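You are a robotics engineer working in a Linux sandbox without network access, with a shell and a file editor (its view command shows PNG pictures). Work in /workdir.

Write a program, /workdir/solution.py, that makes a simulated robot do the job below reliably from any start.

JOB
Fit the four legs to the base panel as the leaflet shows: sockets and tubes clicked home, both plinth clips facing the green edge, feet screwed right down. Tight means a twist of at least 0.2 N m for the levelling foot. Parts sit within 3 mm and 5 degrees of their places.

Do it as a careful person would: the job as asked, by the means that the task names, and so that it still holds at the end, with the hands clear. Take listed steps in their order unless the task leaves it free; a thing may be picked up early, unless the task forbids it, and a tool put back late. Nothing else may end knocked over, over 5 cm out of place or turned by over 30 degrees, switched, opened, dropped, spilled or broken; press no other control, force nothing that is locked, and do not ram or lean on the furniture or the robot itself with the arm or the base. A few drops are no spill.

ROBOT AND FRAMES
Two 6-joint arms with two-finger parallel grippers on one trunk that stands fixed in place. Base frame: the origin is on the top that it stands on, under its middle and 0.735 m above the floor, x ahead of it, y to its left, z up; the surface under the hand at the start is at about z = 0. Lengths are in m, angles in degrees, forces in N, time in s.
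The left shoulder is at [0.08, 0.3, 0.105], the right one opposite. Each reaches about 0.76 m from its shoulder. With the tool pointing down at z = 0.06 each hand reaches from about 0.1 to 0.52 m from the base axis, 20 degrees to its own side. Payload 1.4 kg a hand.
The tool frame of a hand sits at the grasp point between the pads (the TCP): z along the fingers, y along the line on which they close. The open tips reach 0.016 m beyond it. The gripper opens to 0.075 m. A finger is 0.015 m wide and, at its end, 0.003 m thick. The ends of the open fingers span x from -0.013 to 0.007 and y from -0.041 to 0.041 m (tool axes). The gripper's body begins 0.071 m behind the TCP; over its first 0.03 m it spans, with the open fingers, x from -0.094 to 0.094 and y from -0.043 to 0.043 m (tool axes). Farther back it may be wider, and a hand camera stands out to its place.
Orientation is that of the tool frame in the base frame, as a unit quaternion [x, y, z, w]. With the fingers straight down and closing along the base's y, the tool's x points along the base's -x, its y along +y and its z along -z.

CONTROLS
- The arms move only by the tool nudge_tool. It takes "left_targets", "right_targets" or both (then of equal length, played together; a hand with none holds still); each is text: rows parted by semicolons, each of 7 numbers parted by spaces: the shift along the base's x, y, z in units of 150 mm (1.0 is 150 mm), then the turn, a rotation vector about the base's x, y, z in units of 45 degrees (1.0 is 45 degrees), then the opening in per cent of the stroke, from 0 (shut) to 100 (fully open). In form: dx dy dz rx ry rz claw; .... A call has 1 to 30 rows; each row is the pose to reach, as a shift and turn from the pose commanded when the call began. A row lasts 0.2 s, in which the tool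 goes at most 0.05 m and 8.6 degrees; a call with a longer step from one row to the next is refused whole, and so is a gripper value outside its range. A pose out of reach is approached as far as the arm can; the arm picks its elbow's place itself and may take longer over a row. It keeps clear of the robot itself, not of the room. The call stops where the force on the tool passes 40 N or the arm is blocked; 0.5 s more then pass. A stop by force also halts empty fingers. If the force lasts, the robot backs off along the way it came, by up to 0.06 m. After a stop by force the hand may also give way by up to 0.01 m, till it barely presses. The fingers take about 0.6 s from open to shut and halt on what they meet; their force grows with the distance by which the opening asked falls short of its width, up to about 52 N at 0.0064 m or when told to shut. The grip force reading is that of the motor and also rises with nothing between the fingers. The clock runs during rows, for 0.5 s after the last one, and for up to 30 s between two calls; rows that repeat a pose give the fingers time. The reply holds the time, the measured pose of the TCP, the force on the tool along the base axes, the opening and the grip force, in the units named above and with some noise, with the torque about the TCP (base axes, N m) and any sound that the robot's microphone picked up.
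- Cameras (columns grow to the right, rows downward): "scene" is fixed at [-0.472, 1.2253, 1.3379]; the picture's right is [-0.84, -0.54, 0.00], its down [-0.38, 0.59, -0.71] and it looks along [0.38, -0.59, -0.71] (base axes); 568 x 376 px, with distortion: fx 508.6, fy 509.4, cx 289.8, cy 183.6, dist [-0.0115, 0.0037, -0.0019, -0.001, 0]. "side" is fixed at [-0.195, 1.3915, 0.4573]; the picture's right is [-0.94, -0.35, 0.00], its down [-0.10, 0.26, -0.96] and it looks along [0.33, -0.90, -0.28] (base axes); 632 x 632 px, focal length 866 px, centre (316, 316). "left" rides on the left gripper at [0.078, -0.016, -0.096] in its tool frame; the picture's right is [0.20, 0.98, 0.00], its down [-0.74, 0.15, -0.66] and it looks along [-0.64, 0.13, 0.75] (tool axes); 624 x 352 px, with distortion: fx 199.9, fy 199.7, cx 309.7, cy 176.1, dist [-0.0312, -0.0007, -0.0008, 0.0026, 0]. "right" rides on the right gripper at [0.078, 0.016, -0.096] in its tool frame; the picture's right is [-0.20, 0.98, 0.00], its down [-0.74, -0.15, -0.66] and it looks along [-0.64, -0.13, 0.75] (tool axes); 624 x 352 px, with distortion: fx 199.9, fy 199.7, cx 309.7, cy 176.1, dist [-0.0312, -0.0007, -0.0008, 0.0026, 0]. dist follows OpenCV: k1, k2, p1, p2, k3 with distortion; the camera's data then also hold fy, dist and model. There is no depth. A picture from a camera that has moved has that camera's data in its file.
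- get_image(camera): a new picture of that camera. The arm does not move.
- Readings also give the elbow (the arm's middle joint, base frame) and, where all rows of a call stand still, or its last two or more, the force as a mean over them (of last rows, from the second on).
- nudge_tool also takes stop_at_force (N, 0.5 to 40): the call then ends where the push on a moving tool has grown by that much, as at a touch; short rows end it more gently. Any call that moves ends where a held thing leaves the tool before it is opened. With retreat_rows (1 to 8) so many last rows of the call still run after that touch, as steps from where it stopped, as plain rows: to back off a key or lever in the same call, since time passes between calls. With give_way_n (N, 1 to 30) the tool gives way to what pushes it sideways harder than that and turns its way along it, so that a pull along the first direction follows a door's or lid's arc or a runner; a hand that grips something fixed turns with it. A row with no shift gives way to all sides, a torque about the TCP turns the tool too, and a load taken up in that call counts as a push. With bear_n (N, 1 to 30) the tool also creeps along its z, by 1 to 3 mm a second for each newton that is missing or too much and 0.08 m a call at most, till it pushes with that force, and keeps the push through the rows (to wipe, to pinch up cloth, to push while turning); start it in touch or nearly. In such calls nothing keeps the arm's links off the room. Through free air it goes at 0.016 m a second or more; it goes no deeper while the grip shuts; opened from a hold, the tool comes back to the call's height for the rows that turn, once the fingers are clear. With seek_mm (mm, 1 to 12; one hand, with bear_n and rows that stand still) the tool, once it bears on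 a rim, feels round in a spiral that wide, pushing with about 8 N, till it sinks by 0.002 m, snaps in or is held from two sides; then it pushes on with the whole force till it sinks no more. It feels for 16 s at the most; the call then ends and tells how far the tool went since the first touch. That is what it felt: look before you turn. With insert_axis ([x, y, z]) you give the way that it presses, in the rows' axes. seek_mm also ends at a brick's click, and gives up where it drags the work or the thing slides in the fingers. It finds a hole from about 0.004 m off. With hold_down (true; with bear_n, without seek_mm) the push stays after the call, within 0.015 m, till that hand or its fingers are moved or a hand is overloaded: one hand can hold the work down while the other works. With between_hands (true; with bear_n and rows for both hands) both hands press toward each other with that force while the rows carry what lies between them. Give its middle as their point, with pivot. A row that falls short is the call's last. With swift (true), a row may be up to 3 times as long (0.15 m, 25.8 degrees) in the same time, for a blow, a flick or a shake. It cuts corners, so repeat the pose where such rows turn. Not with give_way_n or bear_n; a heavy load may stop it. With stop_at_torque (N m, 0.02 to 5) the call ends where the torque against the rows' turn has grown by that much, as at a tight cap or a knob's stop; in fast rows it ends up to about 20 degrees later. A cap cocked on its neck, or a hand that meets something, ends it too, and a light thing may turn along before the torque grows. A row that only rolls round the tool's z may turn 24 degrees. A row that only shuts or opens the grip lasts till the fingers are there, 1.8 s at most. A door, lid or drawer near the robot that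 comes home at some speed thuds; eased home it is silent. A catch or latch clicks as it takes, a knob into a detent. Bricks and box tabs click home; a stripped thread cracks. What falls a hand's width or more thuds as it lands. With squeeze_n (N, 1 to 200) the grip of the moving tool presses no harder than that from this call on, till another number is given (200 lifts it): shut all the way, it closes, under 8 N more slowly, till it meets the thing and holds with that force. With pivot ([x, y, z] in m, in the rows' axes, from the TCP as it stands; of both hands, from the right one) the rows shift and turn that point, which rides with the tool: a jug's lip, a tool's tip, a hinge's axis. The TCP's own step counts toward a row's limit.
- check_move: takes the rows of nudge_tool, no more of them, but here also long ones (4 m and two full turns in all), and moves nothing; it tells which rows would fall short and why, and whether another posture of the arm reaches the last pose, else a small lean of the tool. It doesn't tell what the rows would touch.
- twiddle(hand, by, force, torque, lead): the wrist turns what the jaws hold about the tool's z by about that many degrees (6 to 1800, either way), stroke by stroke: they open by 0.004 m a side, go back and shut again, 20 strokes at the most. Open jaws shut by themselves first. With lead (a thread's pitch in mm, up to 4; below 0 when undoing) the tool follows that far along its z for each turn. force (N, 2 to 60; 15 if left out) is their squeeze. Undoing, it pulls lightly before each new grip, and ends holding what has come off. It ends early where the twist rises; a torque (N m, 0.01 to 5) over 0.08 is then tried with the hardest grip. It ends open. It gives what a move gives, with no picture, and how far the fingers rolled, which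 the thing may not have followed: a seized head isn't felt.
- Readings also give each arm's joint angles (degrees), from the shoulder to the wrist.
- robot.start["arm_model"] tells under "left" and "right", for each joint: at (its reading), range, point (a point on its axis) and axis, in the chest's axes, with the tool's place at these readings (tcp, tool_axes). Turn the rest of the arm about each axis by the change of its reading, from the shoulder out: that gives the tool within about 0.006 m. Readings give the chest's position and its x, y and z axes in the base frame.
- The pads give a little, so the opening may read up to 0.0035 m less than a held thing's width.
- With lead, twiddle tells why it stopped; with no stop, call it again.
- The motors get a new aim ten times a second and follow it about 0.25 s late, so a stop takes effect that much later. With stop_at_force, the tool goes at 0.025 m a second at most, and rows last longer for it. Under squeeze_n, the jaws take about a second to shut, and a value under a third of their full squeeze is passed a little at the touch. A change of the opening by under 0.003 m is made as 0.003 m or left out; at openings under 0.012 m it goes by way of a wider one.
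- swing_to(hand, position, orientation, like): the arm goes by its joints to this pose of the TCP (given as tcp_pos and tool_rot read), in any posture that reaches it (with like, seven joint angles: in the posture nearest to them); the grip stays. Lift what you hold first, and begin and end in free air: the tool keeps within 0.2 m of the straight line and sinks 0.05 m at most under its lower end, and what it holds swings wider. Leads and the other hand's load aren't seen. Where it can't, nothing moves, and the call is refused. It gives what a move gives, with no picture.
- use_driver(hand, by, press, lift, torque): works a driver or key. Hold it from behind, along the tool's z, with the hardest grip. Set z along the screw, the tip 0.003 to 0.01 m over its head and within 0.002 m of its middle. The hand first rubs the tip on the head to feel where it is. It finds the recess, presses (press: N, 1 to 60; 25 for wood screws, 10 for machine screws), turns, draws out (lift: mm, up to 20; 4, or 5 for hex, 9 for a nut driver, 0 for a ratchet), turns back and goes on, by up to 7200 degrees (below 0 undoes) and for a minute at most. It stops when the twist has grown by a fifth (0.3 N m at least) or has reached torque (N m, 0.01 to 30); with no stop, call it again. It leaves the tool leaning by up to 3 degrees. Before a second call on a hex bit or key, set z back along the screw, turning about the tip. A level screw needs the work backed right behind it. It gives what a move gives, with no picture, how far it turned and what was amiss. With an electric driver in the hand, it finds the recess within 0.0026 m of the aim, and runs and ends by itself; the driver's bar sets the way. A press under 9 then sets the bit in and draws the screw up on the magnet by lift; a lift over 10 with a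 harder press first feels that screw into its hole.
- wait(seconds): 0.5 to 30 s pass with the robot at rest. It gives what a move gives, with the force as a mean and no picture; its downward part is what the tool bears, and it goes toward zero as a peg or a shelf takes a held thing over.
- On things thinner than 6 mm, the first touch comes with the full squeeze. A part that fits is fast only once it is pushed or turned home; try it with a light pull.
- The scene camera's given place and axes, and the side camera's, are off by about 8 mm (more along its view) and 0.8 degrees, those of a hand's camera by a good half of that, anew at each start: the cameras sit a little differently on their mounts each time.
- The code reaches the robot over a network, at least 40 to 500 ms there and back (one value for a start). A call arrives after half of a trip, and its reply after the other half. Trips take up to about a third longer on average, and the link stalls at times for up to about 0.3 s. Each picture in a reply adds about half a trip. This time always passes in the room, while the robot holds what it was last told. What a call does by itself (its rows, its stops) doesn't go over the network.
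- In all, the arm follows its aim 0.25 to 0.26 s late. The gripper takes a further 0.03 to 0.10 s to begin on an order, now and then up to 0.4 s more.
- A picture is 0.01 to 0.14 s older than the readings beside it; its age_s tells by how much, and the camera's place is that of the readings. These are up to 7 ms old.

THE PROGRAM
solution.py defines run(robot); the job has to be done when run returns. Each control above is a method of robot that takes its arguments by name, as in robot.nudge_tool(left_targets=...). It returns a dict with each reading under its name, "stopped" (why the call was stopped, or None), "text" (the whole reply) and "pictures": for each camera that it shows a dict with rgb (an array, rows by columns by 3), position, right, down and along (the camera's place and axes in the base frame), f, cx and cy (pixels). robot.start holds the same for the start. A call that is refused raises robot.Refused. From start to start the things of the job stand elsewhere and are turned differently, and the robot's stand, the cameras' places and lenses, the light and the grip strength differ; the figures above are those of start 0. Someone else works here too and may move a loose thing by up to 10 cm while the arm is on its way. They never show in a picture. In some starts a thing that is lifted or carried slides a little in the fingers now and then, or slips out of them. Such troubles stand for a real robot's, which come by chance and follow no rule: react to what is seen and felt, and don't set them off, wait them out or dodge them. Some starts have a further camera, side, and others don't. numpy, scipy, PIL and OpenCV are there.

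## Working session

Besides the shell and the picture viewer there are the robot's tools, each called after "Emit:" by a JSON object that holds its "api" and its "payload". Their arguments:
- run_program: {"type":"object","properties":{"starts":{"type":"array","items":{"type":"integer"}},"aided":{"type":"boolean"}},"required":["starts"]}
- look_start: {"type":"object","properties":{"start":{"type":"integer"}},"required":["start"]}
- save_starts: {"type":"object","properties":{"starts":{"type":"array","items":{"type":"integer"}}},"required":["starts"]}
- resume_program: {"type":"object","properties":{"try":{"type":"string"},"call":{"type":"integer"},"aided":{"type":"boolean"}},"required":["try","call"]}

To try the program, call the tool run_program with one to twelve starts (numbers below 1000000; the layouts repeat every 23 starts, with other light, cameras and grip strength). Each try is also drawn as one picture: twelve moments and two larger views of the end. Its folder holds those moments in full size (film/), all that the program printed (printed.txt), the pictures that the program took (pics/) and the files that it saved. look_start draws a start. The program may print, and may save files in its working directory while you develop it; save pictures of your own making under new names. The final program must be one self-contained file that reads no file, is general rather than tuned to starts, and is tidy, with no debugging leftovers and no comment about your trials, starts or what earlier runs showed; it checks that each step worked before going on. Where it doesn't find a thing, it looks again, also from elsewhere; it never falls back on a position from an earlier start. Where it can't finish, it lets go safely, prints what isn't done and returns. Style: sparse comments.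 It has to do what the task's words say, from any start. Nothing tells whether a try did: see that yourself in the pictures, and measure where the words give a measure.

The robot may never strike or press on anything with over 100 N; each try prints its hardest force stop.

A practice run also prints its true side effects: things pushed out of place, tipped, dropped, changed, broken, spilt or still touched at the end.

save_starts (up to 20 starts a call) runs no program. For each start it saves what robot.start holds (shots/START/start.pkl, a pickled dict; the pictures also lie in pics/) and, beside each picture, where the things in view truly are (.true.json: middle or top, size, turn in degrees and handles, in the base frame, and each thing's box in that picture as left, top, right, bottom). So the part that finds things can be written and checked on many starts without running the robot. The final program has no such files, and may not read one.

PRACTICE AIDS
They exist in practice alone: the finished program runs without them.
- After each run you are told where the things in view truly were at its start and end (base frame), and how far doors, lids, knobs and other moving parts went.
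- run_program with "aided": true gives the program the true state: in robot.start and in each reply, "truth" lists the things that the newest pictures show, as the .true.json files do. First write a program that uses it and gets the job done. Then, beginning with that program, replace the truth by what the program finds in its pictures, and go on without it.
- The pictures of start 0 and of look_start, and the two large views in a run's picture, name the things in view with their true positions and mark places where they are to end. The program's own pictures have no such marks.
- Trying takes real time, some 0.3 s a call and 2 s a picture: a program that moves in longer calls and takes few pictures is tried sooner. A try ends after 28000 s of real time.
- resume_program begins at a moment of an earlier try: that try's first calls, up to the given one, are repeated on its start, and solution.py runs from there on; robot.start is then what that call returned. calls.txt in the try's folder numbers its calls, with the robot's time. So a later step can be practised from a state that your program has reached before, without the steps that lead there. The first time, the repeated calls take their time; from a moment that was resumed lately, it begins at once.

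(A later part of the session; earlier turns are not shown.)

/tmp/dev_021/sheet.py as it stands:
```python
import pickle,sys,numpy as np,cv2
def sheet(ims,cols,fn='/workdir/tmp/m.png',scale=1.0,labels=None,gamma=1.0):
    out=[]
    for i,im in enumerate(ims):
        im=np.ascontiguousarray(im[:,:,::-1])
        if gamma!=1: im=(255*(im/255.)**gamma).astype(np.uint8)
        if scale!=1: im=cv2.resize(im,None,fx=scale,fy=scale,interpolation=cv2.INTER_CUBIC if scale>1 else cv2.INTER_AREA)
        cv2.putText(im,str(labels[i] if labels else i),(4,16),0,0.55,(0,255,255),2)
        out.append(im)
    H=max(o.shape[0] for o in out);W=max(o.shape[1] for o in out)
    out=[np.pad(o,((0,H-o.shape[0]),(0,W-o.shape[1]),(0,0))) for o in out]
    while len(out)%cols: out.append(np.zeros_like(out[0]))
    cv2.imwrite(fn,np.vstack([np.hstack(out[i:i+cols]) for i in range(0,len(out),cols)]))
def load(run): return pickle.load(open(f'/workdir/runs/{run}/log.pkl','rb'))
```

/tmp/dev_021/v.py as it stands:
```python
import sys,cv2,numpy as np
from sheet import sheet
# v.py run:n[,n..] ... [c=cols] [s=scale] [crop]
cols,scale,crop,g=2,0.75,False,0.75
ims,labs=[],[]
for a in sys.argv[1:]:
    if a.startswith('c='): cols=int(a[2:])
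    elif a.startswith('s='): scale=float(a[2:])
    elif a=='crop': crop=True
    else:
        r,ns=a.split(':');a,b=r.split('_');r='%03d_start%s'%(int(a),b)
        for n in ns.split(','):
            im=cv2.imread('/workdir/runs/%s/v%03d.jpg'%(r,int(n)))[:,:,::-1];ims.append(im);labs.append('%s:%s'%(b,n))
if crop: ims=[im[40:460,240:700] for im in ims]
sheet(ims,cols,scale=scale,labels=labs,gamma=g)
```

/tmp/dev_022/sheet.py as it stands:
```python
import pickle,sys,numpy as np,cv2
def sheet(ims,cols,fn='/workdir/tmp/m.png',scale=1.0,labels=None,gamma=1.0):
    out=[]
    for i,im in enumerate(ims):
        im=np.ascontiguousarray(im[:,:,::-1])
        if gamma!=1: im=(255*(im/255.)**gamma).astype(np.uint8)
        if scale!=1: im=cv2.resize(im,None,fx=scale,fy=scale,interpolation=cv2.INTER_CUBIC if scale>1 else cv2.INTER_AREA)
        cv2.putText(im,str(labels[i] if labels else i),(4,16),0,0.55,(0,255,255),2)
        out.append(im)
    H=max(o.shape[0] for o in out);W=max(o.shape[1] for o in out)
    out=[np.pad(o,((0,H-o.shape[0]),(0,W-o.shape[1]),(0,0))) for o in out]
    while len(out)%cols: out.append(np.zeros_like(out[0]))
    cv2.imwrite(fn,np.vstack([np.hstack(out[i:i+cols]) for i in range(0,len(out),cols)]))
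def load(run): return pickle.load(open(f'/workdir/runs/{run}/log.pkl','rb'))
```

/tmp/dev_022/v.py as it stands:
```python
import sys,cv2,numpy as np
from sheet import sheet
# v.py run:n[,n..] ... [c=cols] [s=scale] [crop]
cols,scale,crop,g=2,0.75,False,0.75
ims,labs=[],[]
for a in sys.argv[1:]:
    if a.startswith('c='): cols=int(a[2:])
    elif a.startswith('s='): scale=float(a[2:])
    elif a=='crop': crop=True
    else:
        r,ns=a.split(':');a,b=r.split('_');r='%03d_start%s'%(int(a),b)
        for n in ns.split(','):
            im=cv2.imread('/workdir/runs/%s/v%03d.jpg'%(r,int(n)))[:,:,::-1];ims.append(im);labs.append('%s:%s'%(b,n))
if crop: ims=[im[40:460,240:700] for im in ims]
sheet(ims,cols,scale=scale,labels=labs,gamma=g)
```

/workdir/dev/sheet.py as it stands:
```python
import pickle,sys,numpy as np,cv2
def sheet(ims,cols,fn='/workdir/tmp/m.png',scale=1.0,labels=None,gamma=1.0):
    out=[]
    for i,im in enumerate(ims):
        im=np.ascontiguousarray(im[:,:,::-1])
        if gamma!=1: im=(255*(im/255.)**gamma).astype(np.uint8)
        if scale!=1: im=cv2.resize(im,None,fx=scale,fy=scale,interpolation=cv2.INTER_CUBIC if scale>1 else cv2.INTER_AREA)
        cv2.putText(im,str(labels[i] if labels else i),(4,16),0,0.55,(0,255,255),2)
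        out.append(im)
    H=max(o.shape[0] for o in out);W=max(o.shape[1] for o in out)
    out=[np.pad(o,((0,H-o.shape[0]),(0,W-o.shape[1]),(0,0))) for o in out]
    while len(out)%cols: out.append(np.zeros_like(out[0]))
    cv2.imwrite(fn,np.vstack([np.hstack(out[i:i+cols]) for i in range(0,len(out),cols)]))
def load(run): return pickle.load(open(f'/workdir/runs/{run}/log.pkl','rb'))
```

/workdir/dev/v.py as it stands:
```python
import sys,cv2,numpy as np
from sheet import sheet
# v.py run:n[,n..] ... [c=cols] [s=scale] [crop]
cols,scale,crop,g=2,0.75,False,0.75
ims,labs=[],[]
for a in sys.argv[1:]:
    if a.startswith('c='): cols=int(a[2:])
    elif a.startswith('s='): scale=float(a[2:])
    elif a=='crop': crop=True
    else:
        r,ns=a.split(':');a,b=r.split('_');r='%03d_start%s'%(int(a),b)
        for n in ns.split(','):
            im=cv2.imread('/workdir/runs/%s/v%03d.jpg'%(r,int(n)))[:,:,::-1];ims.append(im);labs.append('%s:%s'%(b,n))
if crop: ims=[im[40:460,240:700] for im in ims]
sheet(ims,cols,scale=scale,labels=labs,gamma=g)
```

```bash
cd /workdir/runs; grep -v "align" 023_start22/notes.txt | awk '$1>140 && $1<290' | cut -c1-170 | head -90
```

```text
145 #92 fits v036 p202/1.00/0.9 s31/0.87/1.0 f22/0.95/0.5 s75/0.93/0.4
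145 #92 in hand 0.0416 [-0.954 0.15 -0.854 -0.681 0.607 -0.83] True
147 #95 fits v037 p202/1.00/1.2 s29/0.90/0.5 f24/0.96/0.8 s75/0.96/0.2
147 #95 in hand 0.0416 [-0.91 0.128 -0.893 -0.695 0.63 -0.838] True
147 #95 hover [-0.3 -0.2 15.2 -0.7 -0.4]
151 #97 sunk [1.2 -0.1 8.1 -1.6 -0.7] [-3.1 -1.5 0.8]
155 #100 DROP socket low [0.458 -0.021 0.03] [0.018 0.001 1.0] -> [([0.454, -0.017, 0.035], 15.0, 8)]
158 #101 TROUBLE dropped on purpose
161 #104 deliver 2 4.147
161 #104 travel right [30.4 43.0 56.1 68.8 -27.8 -67.5] 1
164 #107 fits v038 p226/0.12/2.8! s21/0.90/1.3 s24/0.71/1.1 s73/0.52/2.3!
164 #107 fits v039 s79/0.82/0.9
164 #107 in hand 0.0418 [-4.0 0.1 -1.4 -0.9 7.1 -1.1] True
167 #110 fits v040 p211/0.26/1.3! s15/1.00/0.6! s24/0.92/1.1 s62/0.77/1.3
167 #110 in hand 0.0418 [-3.7 0.2 -1.8 -1.3 7.3 -1.7] True
182 #125 fits v041 p219/0.25/1.3! s27/0.85/0.4 s25/0.92/0.6 s63/0.76/0.6
182 #125 in hand 0.0418 [-3.7 0.2 -1.8 -1.3 7.5 -1.8] True
197 #140 fits v042 p219/0.24/1.7! s29/0.90/0.5 s24/0.96/0.5 s64/0.77/0.3
197 #140 in hand 0.0418 [-3.6 0.2 -1.9 -1.3 7.5 -1.9] True
210 #152 hover [0.9 0.5 16.8 0.6 -0.8]
213 #154 sunk [1.2 0.5 16.0 0.3 -0.9] [-3.4 -2.0 2.8]
216 #155 tried [2.6 0.2 12.0 -0.1 0.4] [1.0 -1.5 11.4]
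218 #158 fits v043 p197/0.22/1.8! s24/0.79/0.9 f12/1.00/0.7! s63/0.89/0.1
218 #158 in hand 0.0418 [-3.6 0.2 -1.9 -1.3 7.5 -1.9] True
234 #173 fits v044 p200/0.20/1.6! s23/0.78/1.3 s27/0.81/1.5 s63/0.89/0.1
234 #173 in hand 0.0418 [-3.6 0.2 -1.9 -1.3 7.5 -1.9] True
248 #187 fits v045 p207/0.24/1.7! s26/0.73/0.7 s24/0.92/1.0 s63/0.89/0.2
248 #187 in hand 0.0418 [-3.6 0.2 -2.0 -1.4 7.5 -1.9] True
261 #199 hover [0.1 1.4 16.2 1.1 -0.4]
264 #201 sunk [0.5 1.8 14.8 0.9 -0.5] [-1.7 -1.4 3.4]
266 #202 tried [2.1 0.8 12.0 -0.1 0.2] [0.7 -1.6 11.0]
269 #205 fits v046 p199/0.20/1.9! s23/0.83/1.5 f14/1.00/1.1! s62/0.89/0.2
269 #205 in hand 0.0418 [-3.6 0.2 -2.0 -1.4 7.5 -2.0] True
284 #219 fits v047 p206/0.18/2.0! s25/0.72/2.3 s25/0.84/1.1 s62/0.87/0.1
284 #219 in hand 0.0418 [-3.6 0.2 -2.1 -1.4 7.4 -2.0] True
```

```bash
cd /workdir/dev; python3 v.py 23_22:37,38,41,47 c=2 s=0.7; cd /workdir/runs; grep -v "align" 023_start22/notes.txt | awk '$1>1400 && $1<1560' | cut -c1-170 | head -40
```

```text
1406 #1260 fits v143 p177/0.16/1.6! s29/0.76/1.3 s72/0.92/0.4
1406 #1260 in hand 0.0405 [0.6 0.1 -1.0 0.1 0.3 1.2] True
1416 #1269 fits v144 p190/0.11/2.4! s37/0.84/1.0 f42/1.00/0.8 s99/0.23/5.0!
1416 #1269 choose [[3.6 3.9 3.8 1048.0] [0.1 0.1 1.3 48.0] [0.0 0.1 0.2 48.0] [0.0 0.1 1.3 48.0]]
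1416 #1269 reach left socket [0.28 0.255 0.028] tilt 20
1416 #1269 travel right [-95.0 -15.0 100.0 80.0 -0.0 -0.0] 1
1427 #1271 travel left [-12.3 -20.6 127.7 55.0 -1.1 2.8] 1
1432 #1274 fits v145 p223/0.26/4.7! t117/0.85/1.1 t60/0.95/1.5 s66/0.39/3.8! f25/1.00/0.4 s99/0.89/0.6
1436 #1278 fits v146 p134/0.16/2.3! t97/0.73/1.4 t45/0.89/1.4 s57/0.68/6.0! f18/1.00/0.7 s124/0.90/0.8
1439 #1280 gripped 0.0414 [-0.4 0.1 1.1 0.1 0.1 -0.9]
1442 #1284 fits v147 p165/0.13/2.3! t112/0.81/1.0 t72/0.86/0.5 s74/0.39/3.7! c23/0.78/0.4 s78/0.97/0.9
1442 #1284 in hand 0.0414 [-0.3 -0.0 -1.7 0.4 -0.4 1.0] True
1442 #1284 FAILED the back right socket gave up on the back right socket
1442 #1284 checkpoint 
1442 #1284 deliver 3 0.2442
1442 #1284 travel left [-20.3 28.8 78.7 57.2 8.4 31.1] 1
1447 #1288 fits v148 p102/0.05/0.8! f21/0.43/1.7! s114/0.23/5.5! s77/0.94/1.5
1447 #1288 in hand 0.0414 [-0.7 -0.0 -1.7 2.1 -0.2 6.2] True
1450 #1291 fits v149 p82/0.06/1.4! s124/0.23/5.9! f40/0.72/1.5 s78/0.95/1.2
1450 #1291 in hand 0.0414 [-0.5 -0.0 -1.5 1.7 -0.4 4.9] True
1454 #1295 fits v150 p82/0.07/2.7! f37/0.68/0.8 s127/0.17/3.0! s78/0.90/0.3
1454 #1295 in hand 0.0414 [-0.5 -0.0 -1.5 1.7 -0.4 4.8] True
1454 #1295 hover [-1.2 0.7 16.9 0.1 0.1]
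1457 #1297 sunk [-0.7 0.3 14.4 -0.3 0.3] [-1.2 0.7 3.0]
1459 #1298 tried [0.2 -0.0 13.2 0.6 0.0] [-0.2 0.4 13.3]
1461 #1301 fits v151 p95/0.05/2.0! f38/0.76/0.9 s123/0.15/3.1! s78/0.88/0.4
1461 #1301 in hand 0.0412 [-0.5 -0.0 -1.5 1.7 -0.5 5.0] True
1466 #1306 fits v152 p93/0.04/2.4! s119/0.14/5.8! f39/0.74/0.9 s78/0.87/0.3
1466 #1306 in hand 0.0412 [-0.5 -0.1 -1.5 1.8 -0.6 5.1] True
1466 #1306 hover [-1.6 0.8 19.0 0.3 0.0]
1469 #1308 sunk [-0.6 0.4 14.6 -0.4 0.3] [-2.6 1.1 3.1]
1471 #1309 tried [-0.5 -0.4 13.4 0.6 0.1] [0.1 0.5 13.0]
1473 #1312 fits v153 p94/0.05/2.2! f38/0.76/0.8 s124/0.26/5.8! s77/0.91/0.3
1473 #1312 in hand 0.0412 [-0.5 -0.1 -1.5 1.9 -0.6 5.2] True
1476 #1315 fits v154 p92/0.05/2.4! f36/0.72/0.7 s126/0.14/3.0! s77/0.87/0.2
1476 #1315 in hand 0.0412 [-0.5 -0.1 -1.5 1.9 -0.6 5.3] True
1476 #1315 hover [-2.6 1.5 18.0 0.2 -0.0]
1479 #1317 sunk [-1.8 0.7 14.6 -0.3 0.2] [-2.7 1.0 2.8]
1481 #1318 tried [-1.2 0.8 13.5 0.4 -0.0] [-0.6 0.7 13.0]
1483 #1321 fits v155 p94/0.05/2.7! f40/0.78/1.2 s126/0.13/3.3! s77/0.94/0.3
```

View /workdir/tmp/m.png

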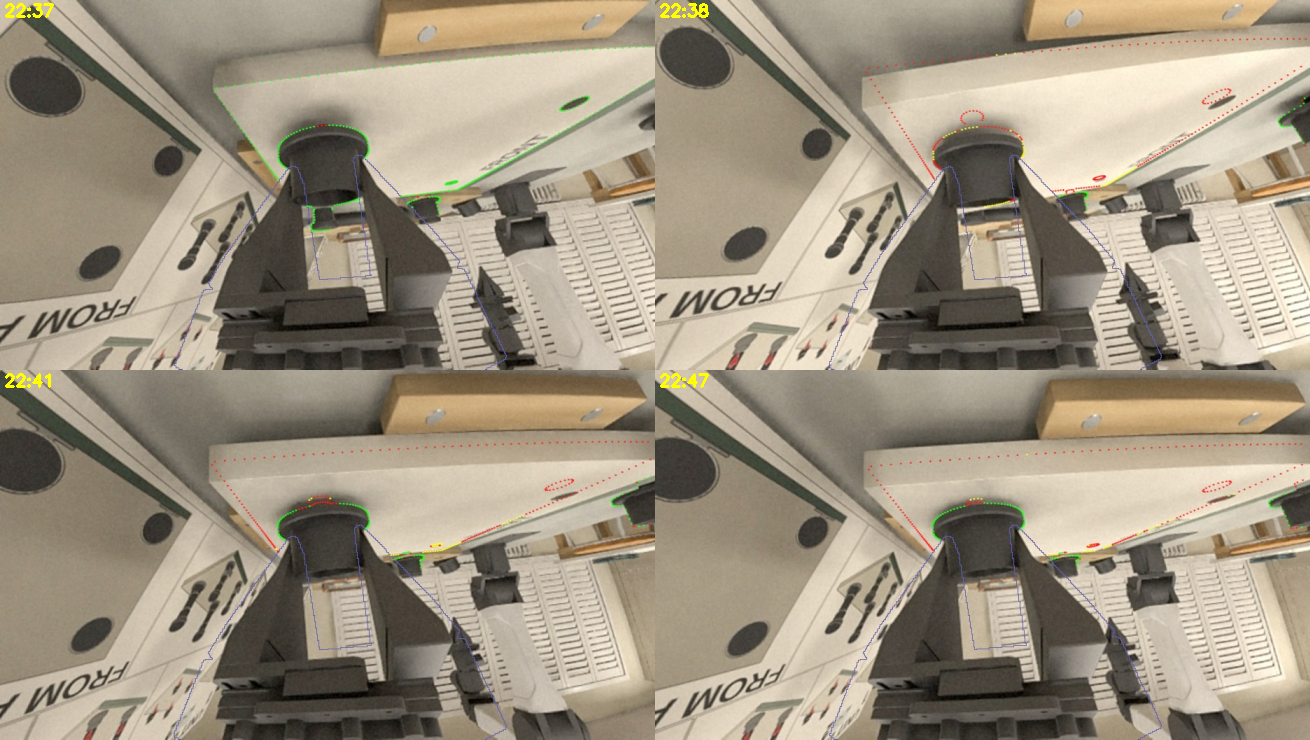

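```bash
cd /workdir/runs; echo "unsound panel fits in run 022:"; for s in 0 1 4 5 8 10 12 18 6 9 11 15; do grep -o " p[0-9]*/[0-9.]*/[0-9.]*!" 022_start$s/notes.txt | awk -F'[p/]' '$2>30' | tr -d '\n'; echo -n "|"; done; echo; grep -v "align\|travel" 023_start2/notes.txt | awk '$1>285 && $1<480' | cut -c1-170 | head -60
```

```text
unsound panel fits in run 022:
|||||| p56/0.38/2.2!||||||
286 #171 fits v052 p60/1.00/0.6 s96/0.98/1.3 f93/0.84/0.9 c26/0.88/1.6 f47/1.00/0.8 s83/1.00/0.6
286 #171 in hand 0.0407 [1.1 0.0 -0.2 0.3 1.2 0.1] True
286 #171 deliver 0 1.041
291 #174 DROP socket  [0.262 0.006 0.1] [0.162 -0.037 0.986] -> [([0.413, -0.12, 0.026], -41.0, 105)]
293 #175 TROUBLE dropped on purpose
308 #182 fits v053 p196/1.00/1.3
313 #186 fits v054 p221/1.00/1.8
324 #191 fits v055 p81/1.00/3.2
324 #191 fits v056
324 #191 fits v057
324 #191 fits v058
336 #196 fits v059 p227/1.00/1.5
341 #200 fits v060 p181/0.99/1.2
346 #204 fits v061 p166/1.00/1.6
351 #207 fits v062 p113/1.00/1.4
362 #212 fits v063 p45/1.00/1.3
368 #216 fits v064 p171/1.00/1.7
372 #219 fits v065 p62/1.00/0.8
372 #219 found socket 0.8995 [0.407 -0.123 0.026] [0.746 0.612 -0.264]
372 #219 fits v066
372 #219 fits v067 s52/0.81/0.5
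372 #219 fits v068
372 #219 fits v069 s16/0.44/1.6!
372 #219 fits v070 s67/0.87/0.9
372 #219 fits v071 s30/1.00/0.4
372 #219 fits v072 s72/0.89/1.0
372 #219 choose [[0.7 41.9] [0.7 46.7]]
372 #219 shove 1.031 right [0.387 -0.161 0.041] [0.402 -0.104 0.041]
390 #223 fits v073 p36/1.00/0.9 f108/0.80/0.6 c82/0.45/0.9! s78/0.96/0.8 f71/1.00/1.6 s84/0.95/0.2
405 #230 fits v074
410 #234 fits v075 p109/1.00/1.1
410 #234 found socket 0.9723 [0.406 -0.084 0.026] [0.603 0.753 -0.264]
410 #234 fits v076 s54/0.96/0.4
410 #234 fits v077 s69/1.00/0.7
410 #234 choose [[0.7 12.8] [0.7 20.5]]
410 #234 shove 4.083 left [0.429 -0.047 0.043] [0.388 -0.089 0.043]
435 #240 fits v078 p32/1.00/0.6 s77/0.79/1.2 c76/0.41/2.1! f73/0.71/1.0 s114/0.68/0.5
451 #248 fits v079 p156/1.00/2.1
467 #254 fits v080 p35/1.00/1.7
472 #258 fits v081 p105/0.97/1.8
472 #258 found socket 0.8196 [0.372 -0.115 0.026] [0.632 0.728 -0.264]
472 #258 fits v082 s39/0.95/0.6
472 #258 fits v083 s79/0.86/1.9
472 #258 fits v084 s80/0.84/0.4
472 #258 choose [[0.7 15.0] [0.7 22.7]]
472 #258 shove 0.5449 left [0.335 -0.139 0.03] [0.376 -0.097 0.03]
```

```bash
cd /workdir/runs; grep -v "align\|travel\|fits" 023_start7/notes.txt | awk '$1>1760 && $1<1960' | cut -c1-170 | head -40; grep -v "align\|travel\|fits" 023_start7/notes.txt | awk '$1>2230 && $1<2380' | cut -c1-170 | head -40; echo; grep -v "align\|travel\|fits" 023_start16/notes.txt | awk '$1>1760 && $1<2060' | cut -c1-170 | grep -v "in hand\|hover\|sunk\|tried" | head -60
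```

```text
1764 #1200 DROP foot  [0.357 -0.09 0.178] [-0.101 -0.033 0.994] -> []
1766 #1201 TROUBLE dropped on purpose
1802 #1219 found socket 0.9532 [0.456 -0.027 0.04] [0.0 0.0 1.0]
1802 #1219 found socket 0.8937 [0.515 -0.109 0.022] [-0.391 -0.246 0.887]
1848 #1246 found foot 0.9353 [0.461 -0.018 0.043] [-0.368 -0.891 0.264]
1848 #1246 found foot 0.9243 [0.521 -0.16 0.021] [0.0 0.0 1.0]
1848 #1246 found socket 0.8799 [0.497 -0.092 0.04] [-0.354 0.297 0.887]
1848 #1246 found foot 0.8224 [0.461 0.146 0.043] [-0.959 -0.1 0.264]
1848 #1246 found foot 0.8107 [0.289 0.158 0.043] [-0.832 0.488 0.264]
1944 #1301 found foot 0.846 [0.52 -0.105 0.021] [0.0 -0.0 -1.0]
1944 #1301 found foot 0.8217 [0.521 -0.159 0.021] [0.0 0.0 1.0]
1944 #1301 found socket 0.6933 [0.417 0.247 0.022] [0.0 0.0 1.0]
1944 #1301 choose [[0.9 0.2 8.6 1048.0] [0.9 0.2 8.6 48.0] [0.9 0.5 18.5 48.0] [24.9 0.4 8.4 48.0]]
1944 #1301 reach right foot [0.517 -0.156 0.021] tilt 50
2233 #1487 DROP foot  [0.459 0.152 0.17] [0.01 -0.004 1.0] -> [([0.486, 0.452, 0.026], 105.0, 74)]
2234 #1488 TROUBLE dropped on purpose
2247 #1497 plate 3 False -24.44 -32.24 -3.856e-19 [0.0 0.0 23.5 -0.0 -0.0]
2247 #1497 truth [0.459 0.149 0.146] ([0.454, -0.02, 0.133], 16.0, 0)
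2252 #1500 plate 3 False -64.98 -71.56 3.831e-18 [-0.0 0.0 9.5 0.0 -0.0]
2252 #1500 truth [0.459 0.149 0.132] ([0.454, -0.02, 0.133], 16.0, 0)
2258 #1504 plate 3 False -92.33 -103.1 8.092e-19 [0.0 0.0 8.5 -0.0 -0.0]
2258 #1504 truth [0.459 0.149 0.131] ([0.454, -0.02, 0.133], 16.0, 0)
2258 #1504 left False [0.0 0.0 8.5 -0.0 -0.0] 8.092e-19
2258 #1504 truth [0.459 0.149 0.131] ([0.454, -0.02, 0.133], 16.0, 0)
2298 #1533 found socket 0.966 [0.28 0.143 0.04] [0.048 -0.459 0.887]
2298 #1533 found foot 0.9189 [0.49 0.451 0.025] [0.878 0.4 0.264]
2298 #1533 found clip 0.8229 [0.316 0.198 0.027] [0.0 0.0 1.0]
2298 #1533 found socket 0.6501 [0.467 -0.034 0.04] [0.283 -0.365 0.887]
2298 #1533 choose [[20.4]]
2298 #1533 shove 8.241 left [0.497 0.404 0.025] [0.481 0.461 0.025]
2337 #1553 found foot 0.9179 [0.476 0.487 0.025] [0.89 0.372 0.264]
2337 #1553 choose [[40.8]]
2337 #1553 shove 28.62 left [0.484 0.435 0.031] [0.469 0.492 0.031]
2368 #1568 found foot 0.9519 [0.458 0.533 0.025] [0.842 0.47 0.264]
2368 #1568 choose [[18.4]]
2368 #1568 shove 6.26 left [0.413 0.515 0.026] [0.47 0.531 0.026]

1763 #1364 DROP foot  [0.401 -0.089 0.101] [0.135 -0.055 0.989] -> [([0.348, -0.191, 0.026], 29.0, 74)]
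1764 #1365 TROUBLE dropped on purpose
1791 #1383 found foot 0.9684 [0.338 -0.193 0.025] [0.724 -0.638 0.264]
1791 #1383 choose [[0.4 0.8 1.4] [0.4 0.5 1.3] [0.4 48.0 19.0]]
1791 #1383 reach right foot [0.338 -0.193 0.025] tilt 50
1805 #1394 gripped 0.0566 [-0.5 -0.6 1.1 0.2 0.6 0.2]
1807 #1397 deliver 1 0.3909
1838 #1425 stroke 30 2 0 [0.9 0.8 -1.0 -0.5 0.4 -0.7] [-2.1 -4.6 0.3] [-0.03 -0.01 0.07] 0.0566
1845 #1431 left True [0.2 -0.3 11.8 -0.2 -0.4] -129.2
1845 #1431 truth [0.267 0.248 0.134] ([0.274, 0.25, 0.133], 76.0, 0)
1845 #1431 checkpoint 
1845 #1431 choose [[0.4 0.5] [0.4 48.0]]
1845 #1431 reach right foot [0.62 -0.152 0.021] tilt 40
1858 #1441 gripped 0.056 [-1.0 1.5 -0.0 -1.3 0.0 0.3]
1862 #1445 deliver 2 0.2569
1864 #1446 said ['heard: thud']
1867 #1448 DROP foot  [0.53 -0.049 0.264] [-0.181 -0.096 0.979] -> [([0.621, -0.12, 0.026], -179.0, 74)]
1869 #1449 TROUBLE dropped on purpose
1903 #1467 found foot 0.9607 [0.611 -0.124 0.025] [-0.933 0.246 0.264]
1903 #1467 choose [[0.4 19.0] [0.4 48.0]]
1903 #1467 reach right foot [0.612 -0.124 0.025] tilt -30
1919 #1479 gripped 0.0566 [-2.5 1.7 1.0 -0.8 -1.3 0.1]
1922 #1482 deliver 2 1000
1922 #1482 put down 12.66 [0.21 -0.07 0.021] [0.0 0.0 1.0]
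1940 #1494 choose [[0.439 0.215] [0.438 0.215]]
1940 #1494 reach left foot [0.208 -0.074 0.021] tilt 30
1968 #1510 gripped 0.056 [1.3 0.5 -0.5 0.3 0.7 1.2]
1971 #1514 deliver 2 0.09951
1989 #1528 stroke 90 2 0 [-0.11 0.133 0.057 -0.516 0.151 -0.935] [-3.0 0.3 -0.2] [0.0 0.04 0.08] 0.056
1995 #1534 left True [-0.3 0.6 9.8 0.1 -0.4] 111.1
1995 #1534 truth [0.446 0.077 0.132] ([0.454, 0.08, 0.133], -14.0, 0)
1995 #1534 checkpoint 
1995 #1534 choose [[0.438]]
1995 #1534 reach left foot [0.594 0.538 0.021] tilt 40
2003 #1537 TROUBLE the foot has moved
2018 #1551 found socket 0.6171 [0.669 0.585 0.022] [-0.322 0.331 0.887]
2035 #1566 found foot 0.599 [0.666 0.583 0.021] [0.0 0.0 1.0]
2035 #1566 choose [[1048.0]]
2035 #1566 shove 4.869 left [0.687 0.548 0.017] [0.645 0.59 0.017]
```

```bash
cd /workdir/dev; export OMP_NUM_THREADS=1 OPENBLAS_NUM_THREADS=1; grep -v "align\|travel" /workdir/runs/023_start16/notes.txt | awk '$1>1994 && $1<2230' | cut -c1-150 | head -70; cat t30.py; ls /workdir/runs/023_start16/state*
```

```text
1995 #1534 fits v393 p35/1.00/0.2 f18/0.83/1.0 s20/1.00/1.0 f88/0.76/0.9
1995 #1534 left True [-0.3 0.6 9.8 0.1 -0.4] 111.1
1995 #1534 truth [0.446 0.077 0.132] ([0.454, 0.08, 0.133], -14.0, 0)
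1995 #1534 checkpoint 
1995 #1534 choose [[0.438]]
1995 #1534 reach left foot [0.594 0.538 0.021] tilt 40
2003 #1537 fits v394 f116/0.10/1.6!
2003 #1537 TROUBLE the foot has moved
2010 #1543 fits v395
2014 #1547 fits v396
2018 #1551 fits v397 p50/1.00/1.3
2018 #1551 found socket 0.6171 [0.669 0.585 0.022] [-0.322 0.331 0.887]
2018 #1551 fits v398
2018 #1551 fits v399
2018 #1551 fits v400
2024 #1554 fits v401 p77/1.00/1.2
2027 #1558 fits v402 p62/1.00/1.0
2031 #1562 fits v403
2035 #1566 fits v404
2035 #1566 found foot 0.599 [0.666 0.583 0.021] [0.0 0.0 1.0]
2035 #1566 fits v405 f43/0.86/0.6
2035 #1566 fits v406 f45/0.80/1.0
2035 #1566 fits v407
2035 #1566 fits v408 f47/0.81/0.3
2035 #1566 choose [[1048.0]]
2035 #1566 shove 4.869 left [0.687 0.548 0.017] [0.645 0.59 0.017]
2050 #1571 fits v409 f114/0.81/1.0
2067 #1580 fits v410
2071 #1584 fits v411
2074 #1588 fits v412 p108/1.00/1.7
2074 #1588 found socket 0.6395 [0.656 0.626 0.022] [-0.438 0.147 0.887]
2074 #1588 fits v413
2074 #1588 fits v414
2074 #1588 fits v415
2080 #1592 fits v416 p116/1.00/1.4
2084 #1596 fits v417
2087 #1599 fits v418 p94/1.00/1.3
2091 #1603 fits v419 p116/1.00/0.6
2091 #1603 found foot 0.7843 [0.652 0.621 0.021] [0.0 0.0 1.0]
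2091 #1603 fits v420 f48/0.96/0.5
2091 #1603 fits v421
2091 #1603 fits v422 f47/1.00/0.9
2091 #1603 fits v423 f48/0.90/0.4
2091 #1603 choose [[1048.0]]
2091 #1603 shove 27.45 left [0.674 0.583 0.03] [0.632 0.625 0.03]
2106 #1608 fits v424 f103/0.82/1.1
2117 #1615 fits v425 p14/1.00/0.8!
2119 #1618 fits v426 p14/1.00/0.8!
2122 #1621 fits v427 p30/1.00/1.3!
2122 #1621 found foot 0.8065 [0.633 0.657 0.021] [0.0 0.0 1.0]
2122 #1621 fits v428 f51/0.94/0.6
2122 #1621 fits v429 f51/0.96/0.7
2122 #1621 fits v430 f41/0.93/1.9
2122 #1621 choose [[1048.0]]
2122 #1621 TROUBLE no foot can be reached
2129 #1623 choose [[1048.0]]
2129 #1623 TROUBLE no foot can be reached
2135 #1625 choose [[1048.0]]
2135 #1625 TROUBLE no foot can be reached
2140 #1627 choose [[1048.0]]
2140 #1627 TROUBLE no foot can be reached
2145 #1629 choose [[1048.0]]
2145 #1629 shove 29.33 left [0.666 0.638 0.021] [0.609 0.654 0.021]
2153 #1633 fits v431 f123/0.89/0.7
2167 #1644 fits v432 p31/1.00/0.6
2169 #1647 fits v433 p31/1.00/0.7
2172 #1650 fits v434 p31/1.00/0.6
2172 #1650 found foot 0.8244 [0.61 0.684 0.021] [0.0 0.0 1.0]
2172 #1650 fits v435 f48/0.94/0.4
2172 #1650 fits v436 f48/0.94/0.6
from off import *
def why(job,arm,part,g):
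    tool=part.pose@TURNS[:1 if part.kind=='clip' else None]@g.T
    ok=(np.abs(tool[:,2,1])<.55)&(tool[:,2,2]<-.25)
    out=[]
    for T in tool[ok]:
        Q=arm.readings_for(np.array([T,raised(T,.03),backed(T,.055)]));m=margin(Q).min()/DEG
        if m>-20:
            Q2=np.nan_to_num(Q)
            out.append((min(m-3,(job.clearance(arm,Q2,g.opening,skip=[part],resting=True).min()-.002)*1000),m,job.clearance(arm,Q2,g.opening,skip=[part],resting=True).min()*1000,elbow_room(arm.hand,Q2).min()*1000,g.tilt,arm.hand,Q[0]/DEG))
    return out
def best(job,p): return max((o for a in job.arms for g in GRASPS[p.kind] for o in why(job,a,p,g)),key=lambda o:o[0],default=None)
if __name__=='__main__':
  for s in (8,10,22,0):
    job=scene(s)
    p=min((p for p in job.parts if p.kind=='socket'),key=lambda p:min(np.linalg.norm(p.T[:2,3]-arm_base(h)[:2]) for h in SIGN))
    print(s,p.T[:3,3].round(3),[t['yaw'] for t in things(s) if t['name']=='leg socket' and t['tilt']>10])
    for a in range(0,360,45):
        p.T=pose(rz(a*DEG)@ry(27.5*DEG),p.T[:3,3]);o=best(job,p);print('  ',a,'%.0f m%.0f c%.0f e%.0f'%o[:4],*o[4:6],o[6].round())
  for s,k,xy in ((4,'clip',(.6,.43)),(14,'clip',(.606,-.29)),(1,'foot',(.6,.4))):
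    job=scene(s);p=min((p for p in job.parts if p.kind==k),key=lambda p:np.linalg.norm(p.T[:2,3]-xy));o=best(job,p);print(s,k,p.T[:3,3].round(3),twist(p.T)[5]/DEG,'%.0f m%.0f c%.0f e%.0f'%o[:4],*o[4:6],o[6].round())
/workdir/runs/023_start16/state0063.pkl
/workdir/runs/023_start16/state0179.pkl
/workdir/runs/023_start16/state0268.pkl
/workdir/runs/023_start16/state0410.pkl
/workdir/runs/023_start16/state0470.pkl
/workdir/runs/023_start16/state0557.pkl
/workdir/runs/023_start16/state0595.pkl
/workdir/runs/023_start16/state0912.pkl
/workdir/runs/023_start16/state1019.pkl
/workdir/runs/023_start16/state1182.pkl
/workdir/runs/023_start16/state1301.pkl
/workdir/runs/023_start16/state1346.pkl
/workdir/runs/023_start16/state1431.pkl
/workdir/runs/023_start16/state1534.pkl
```

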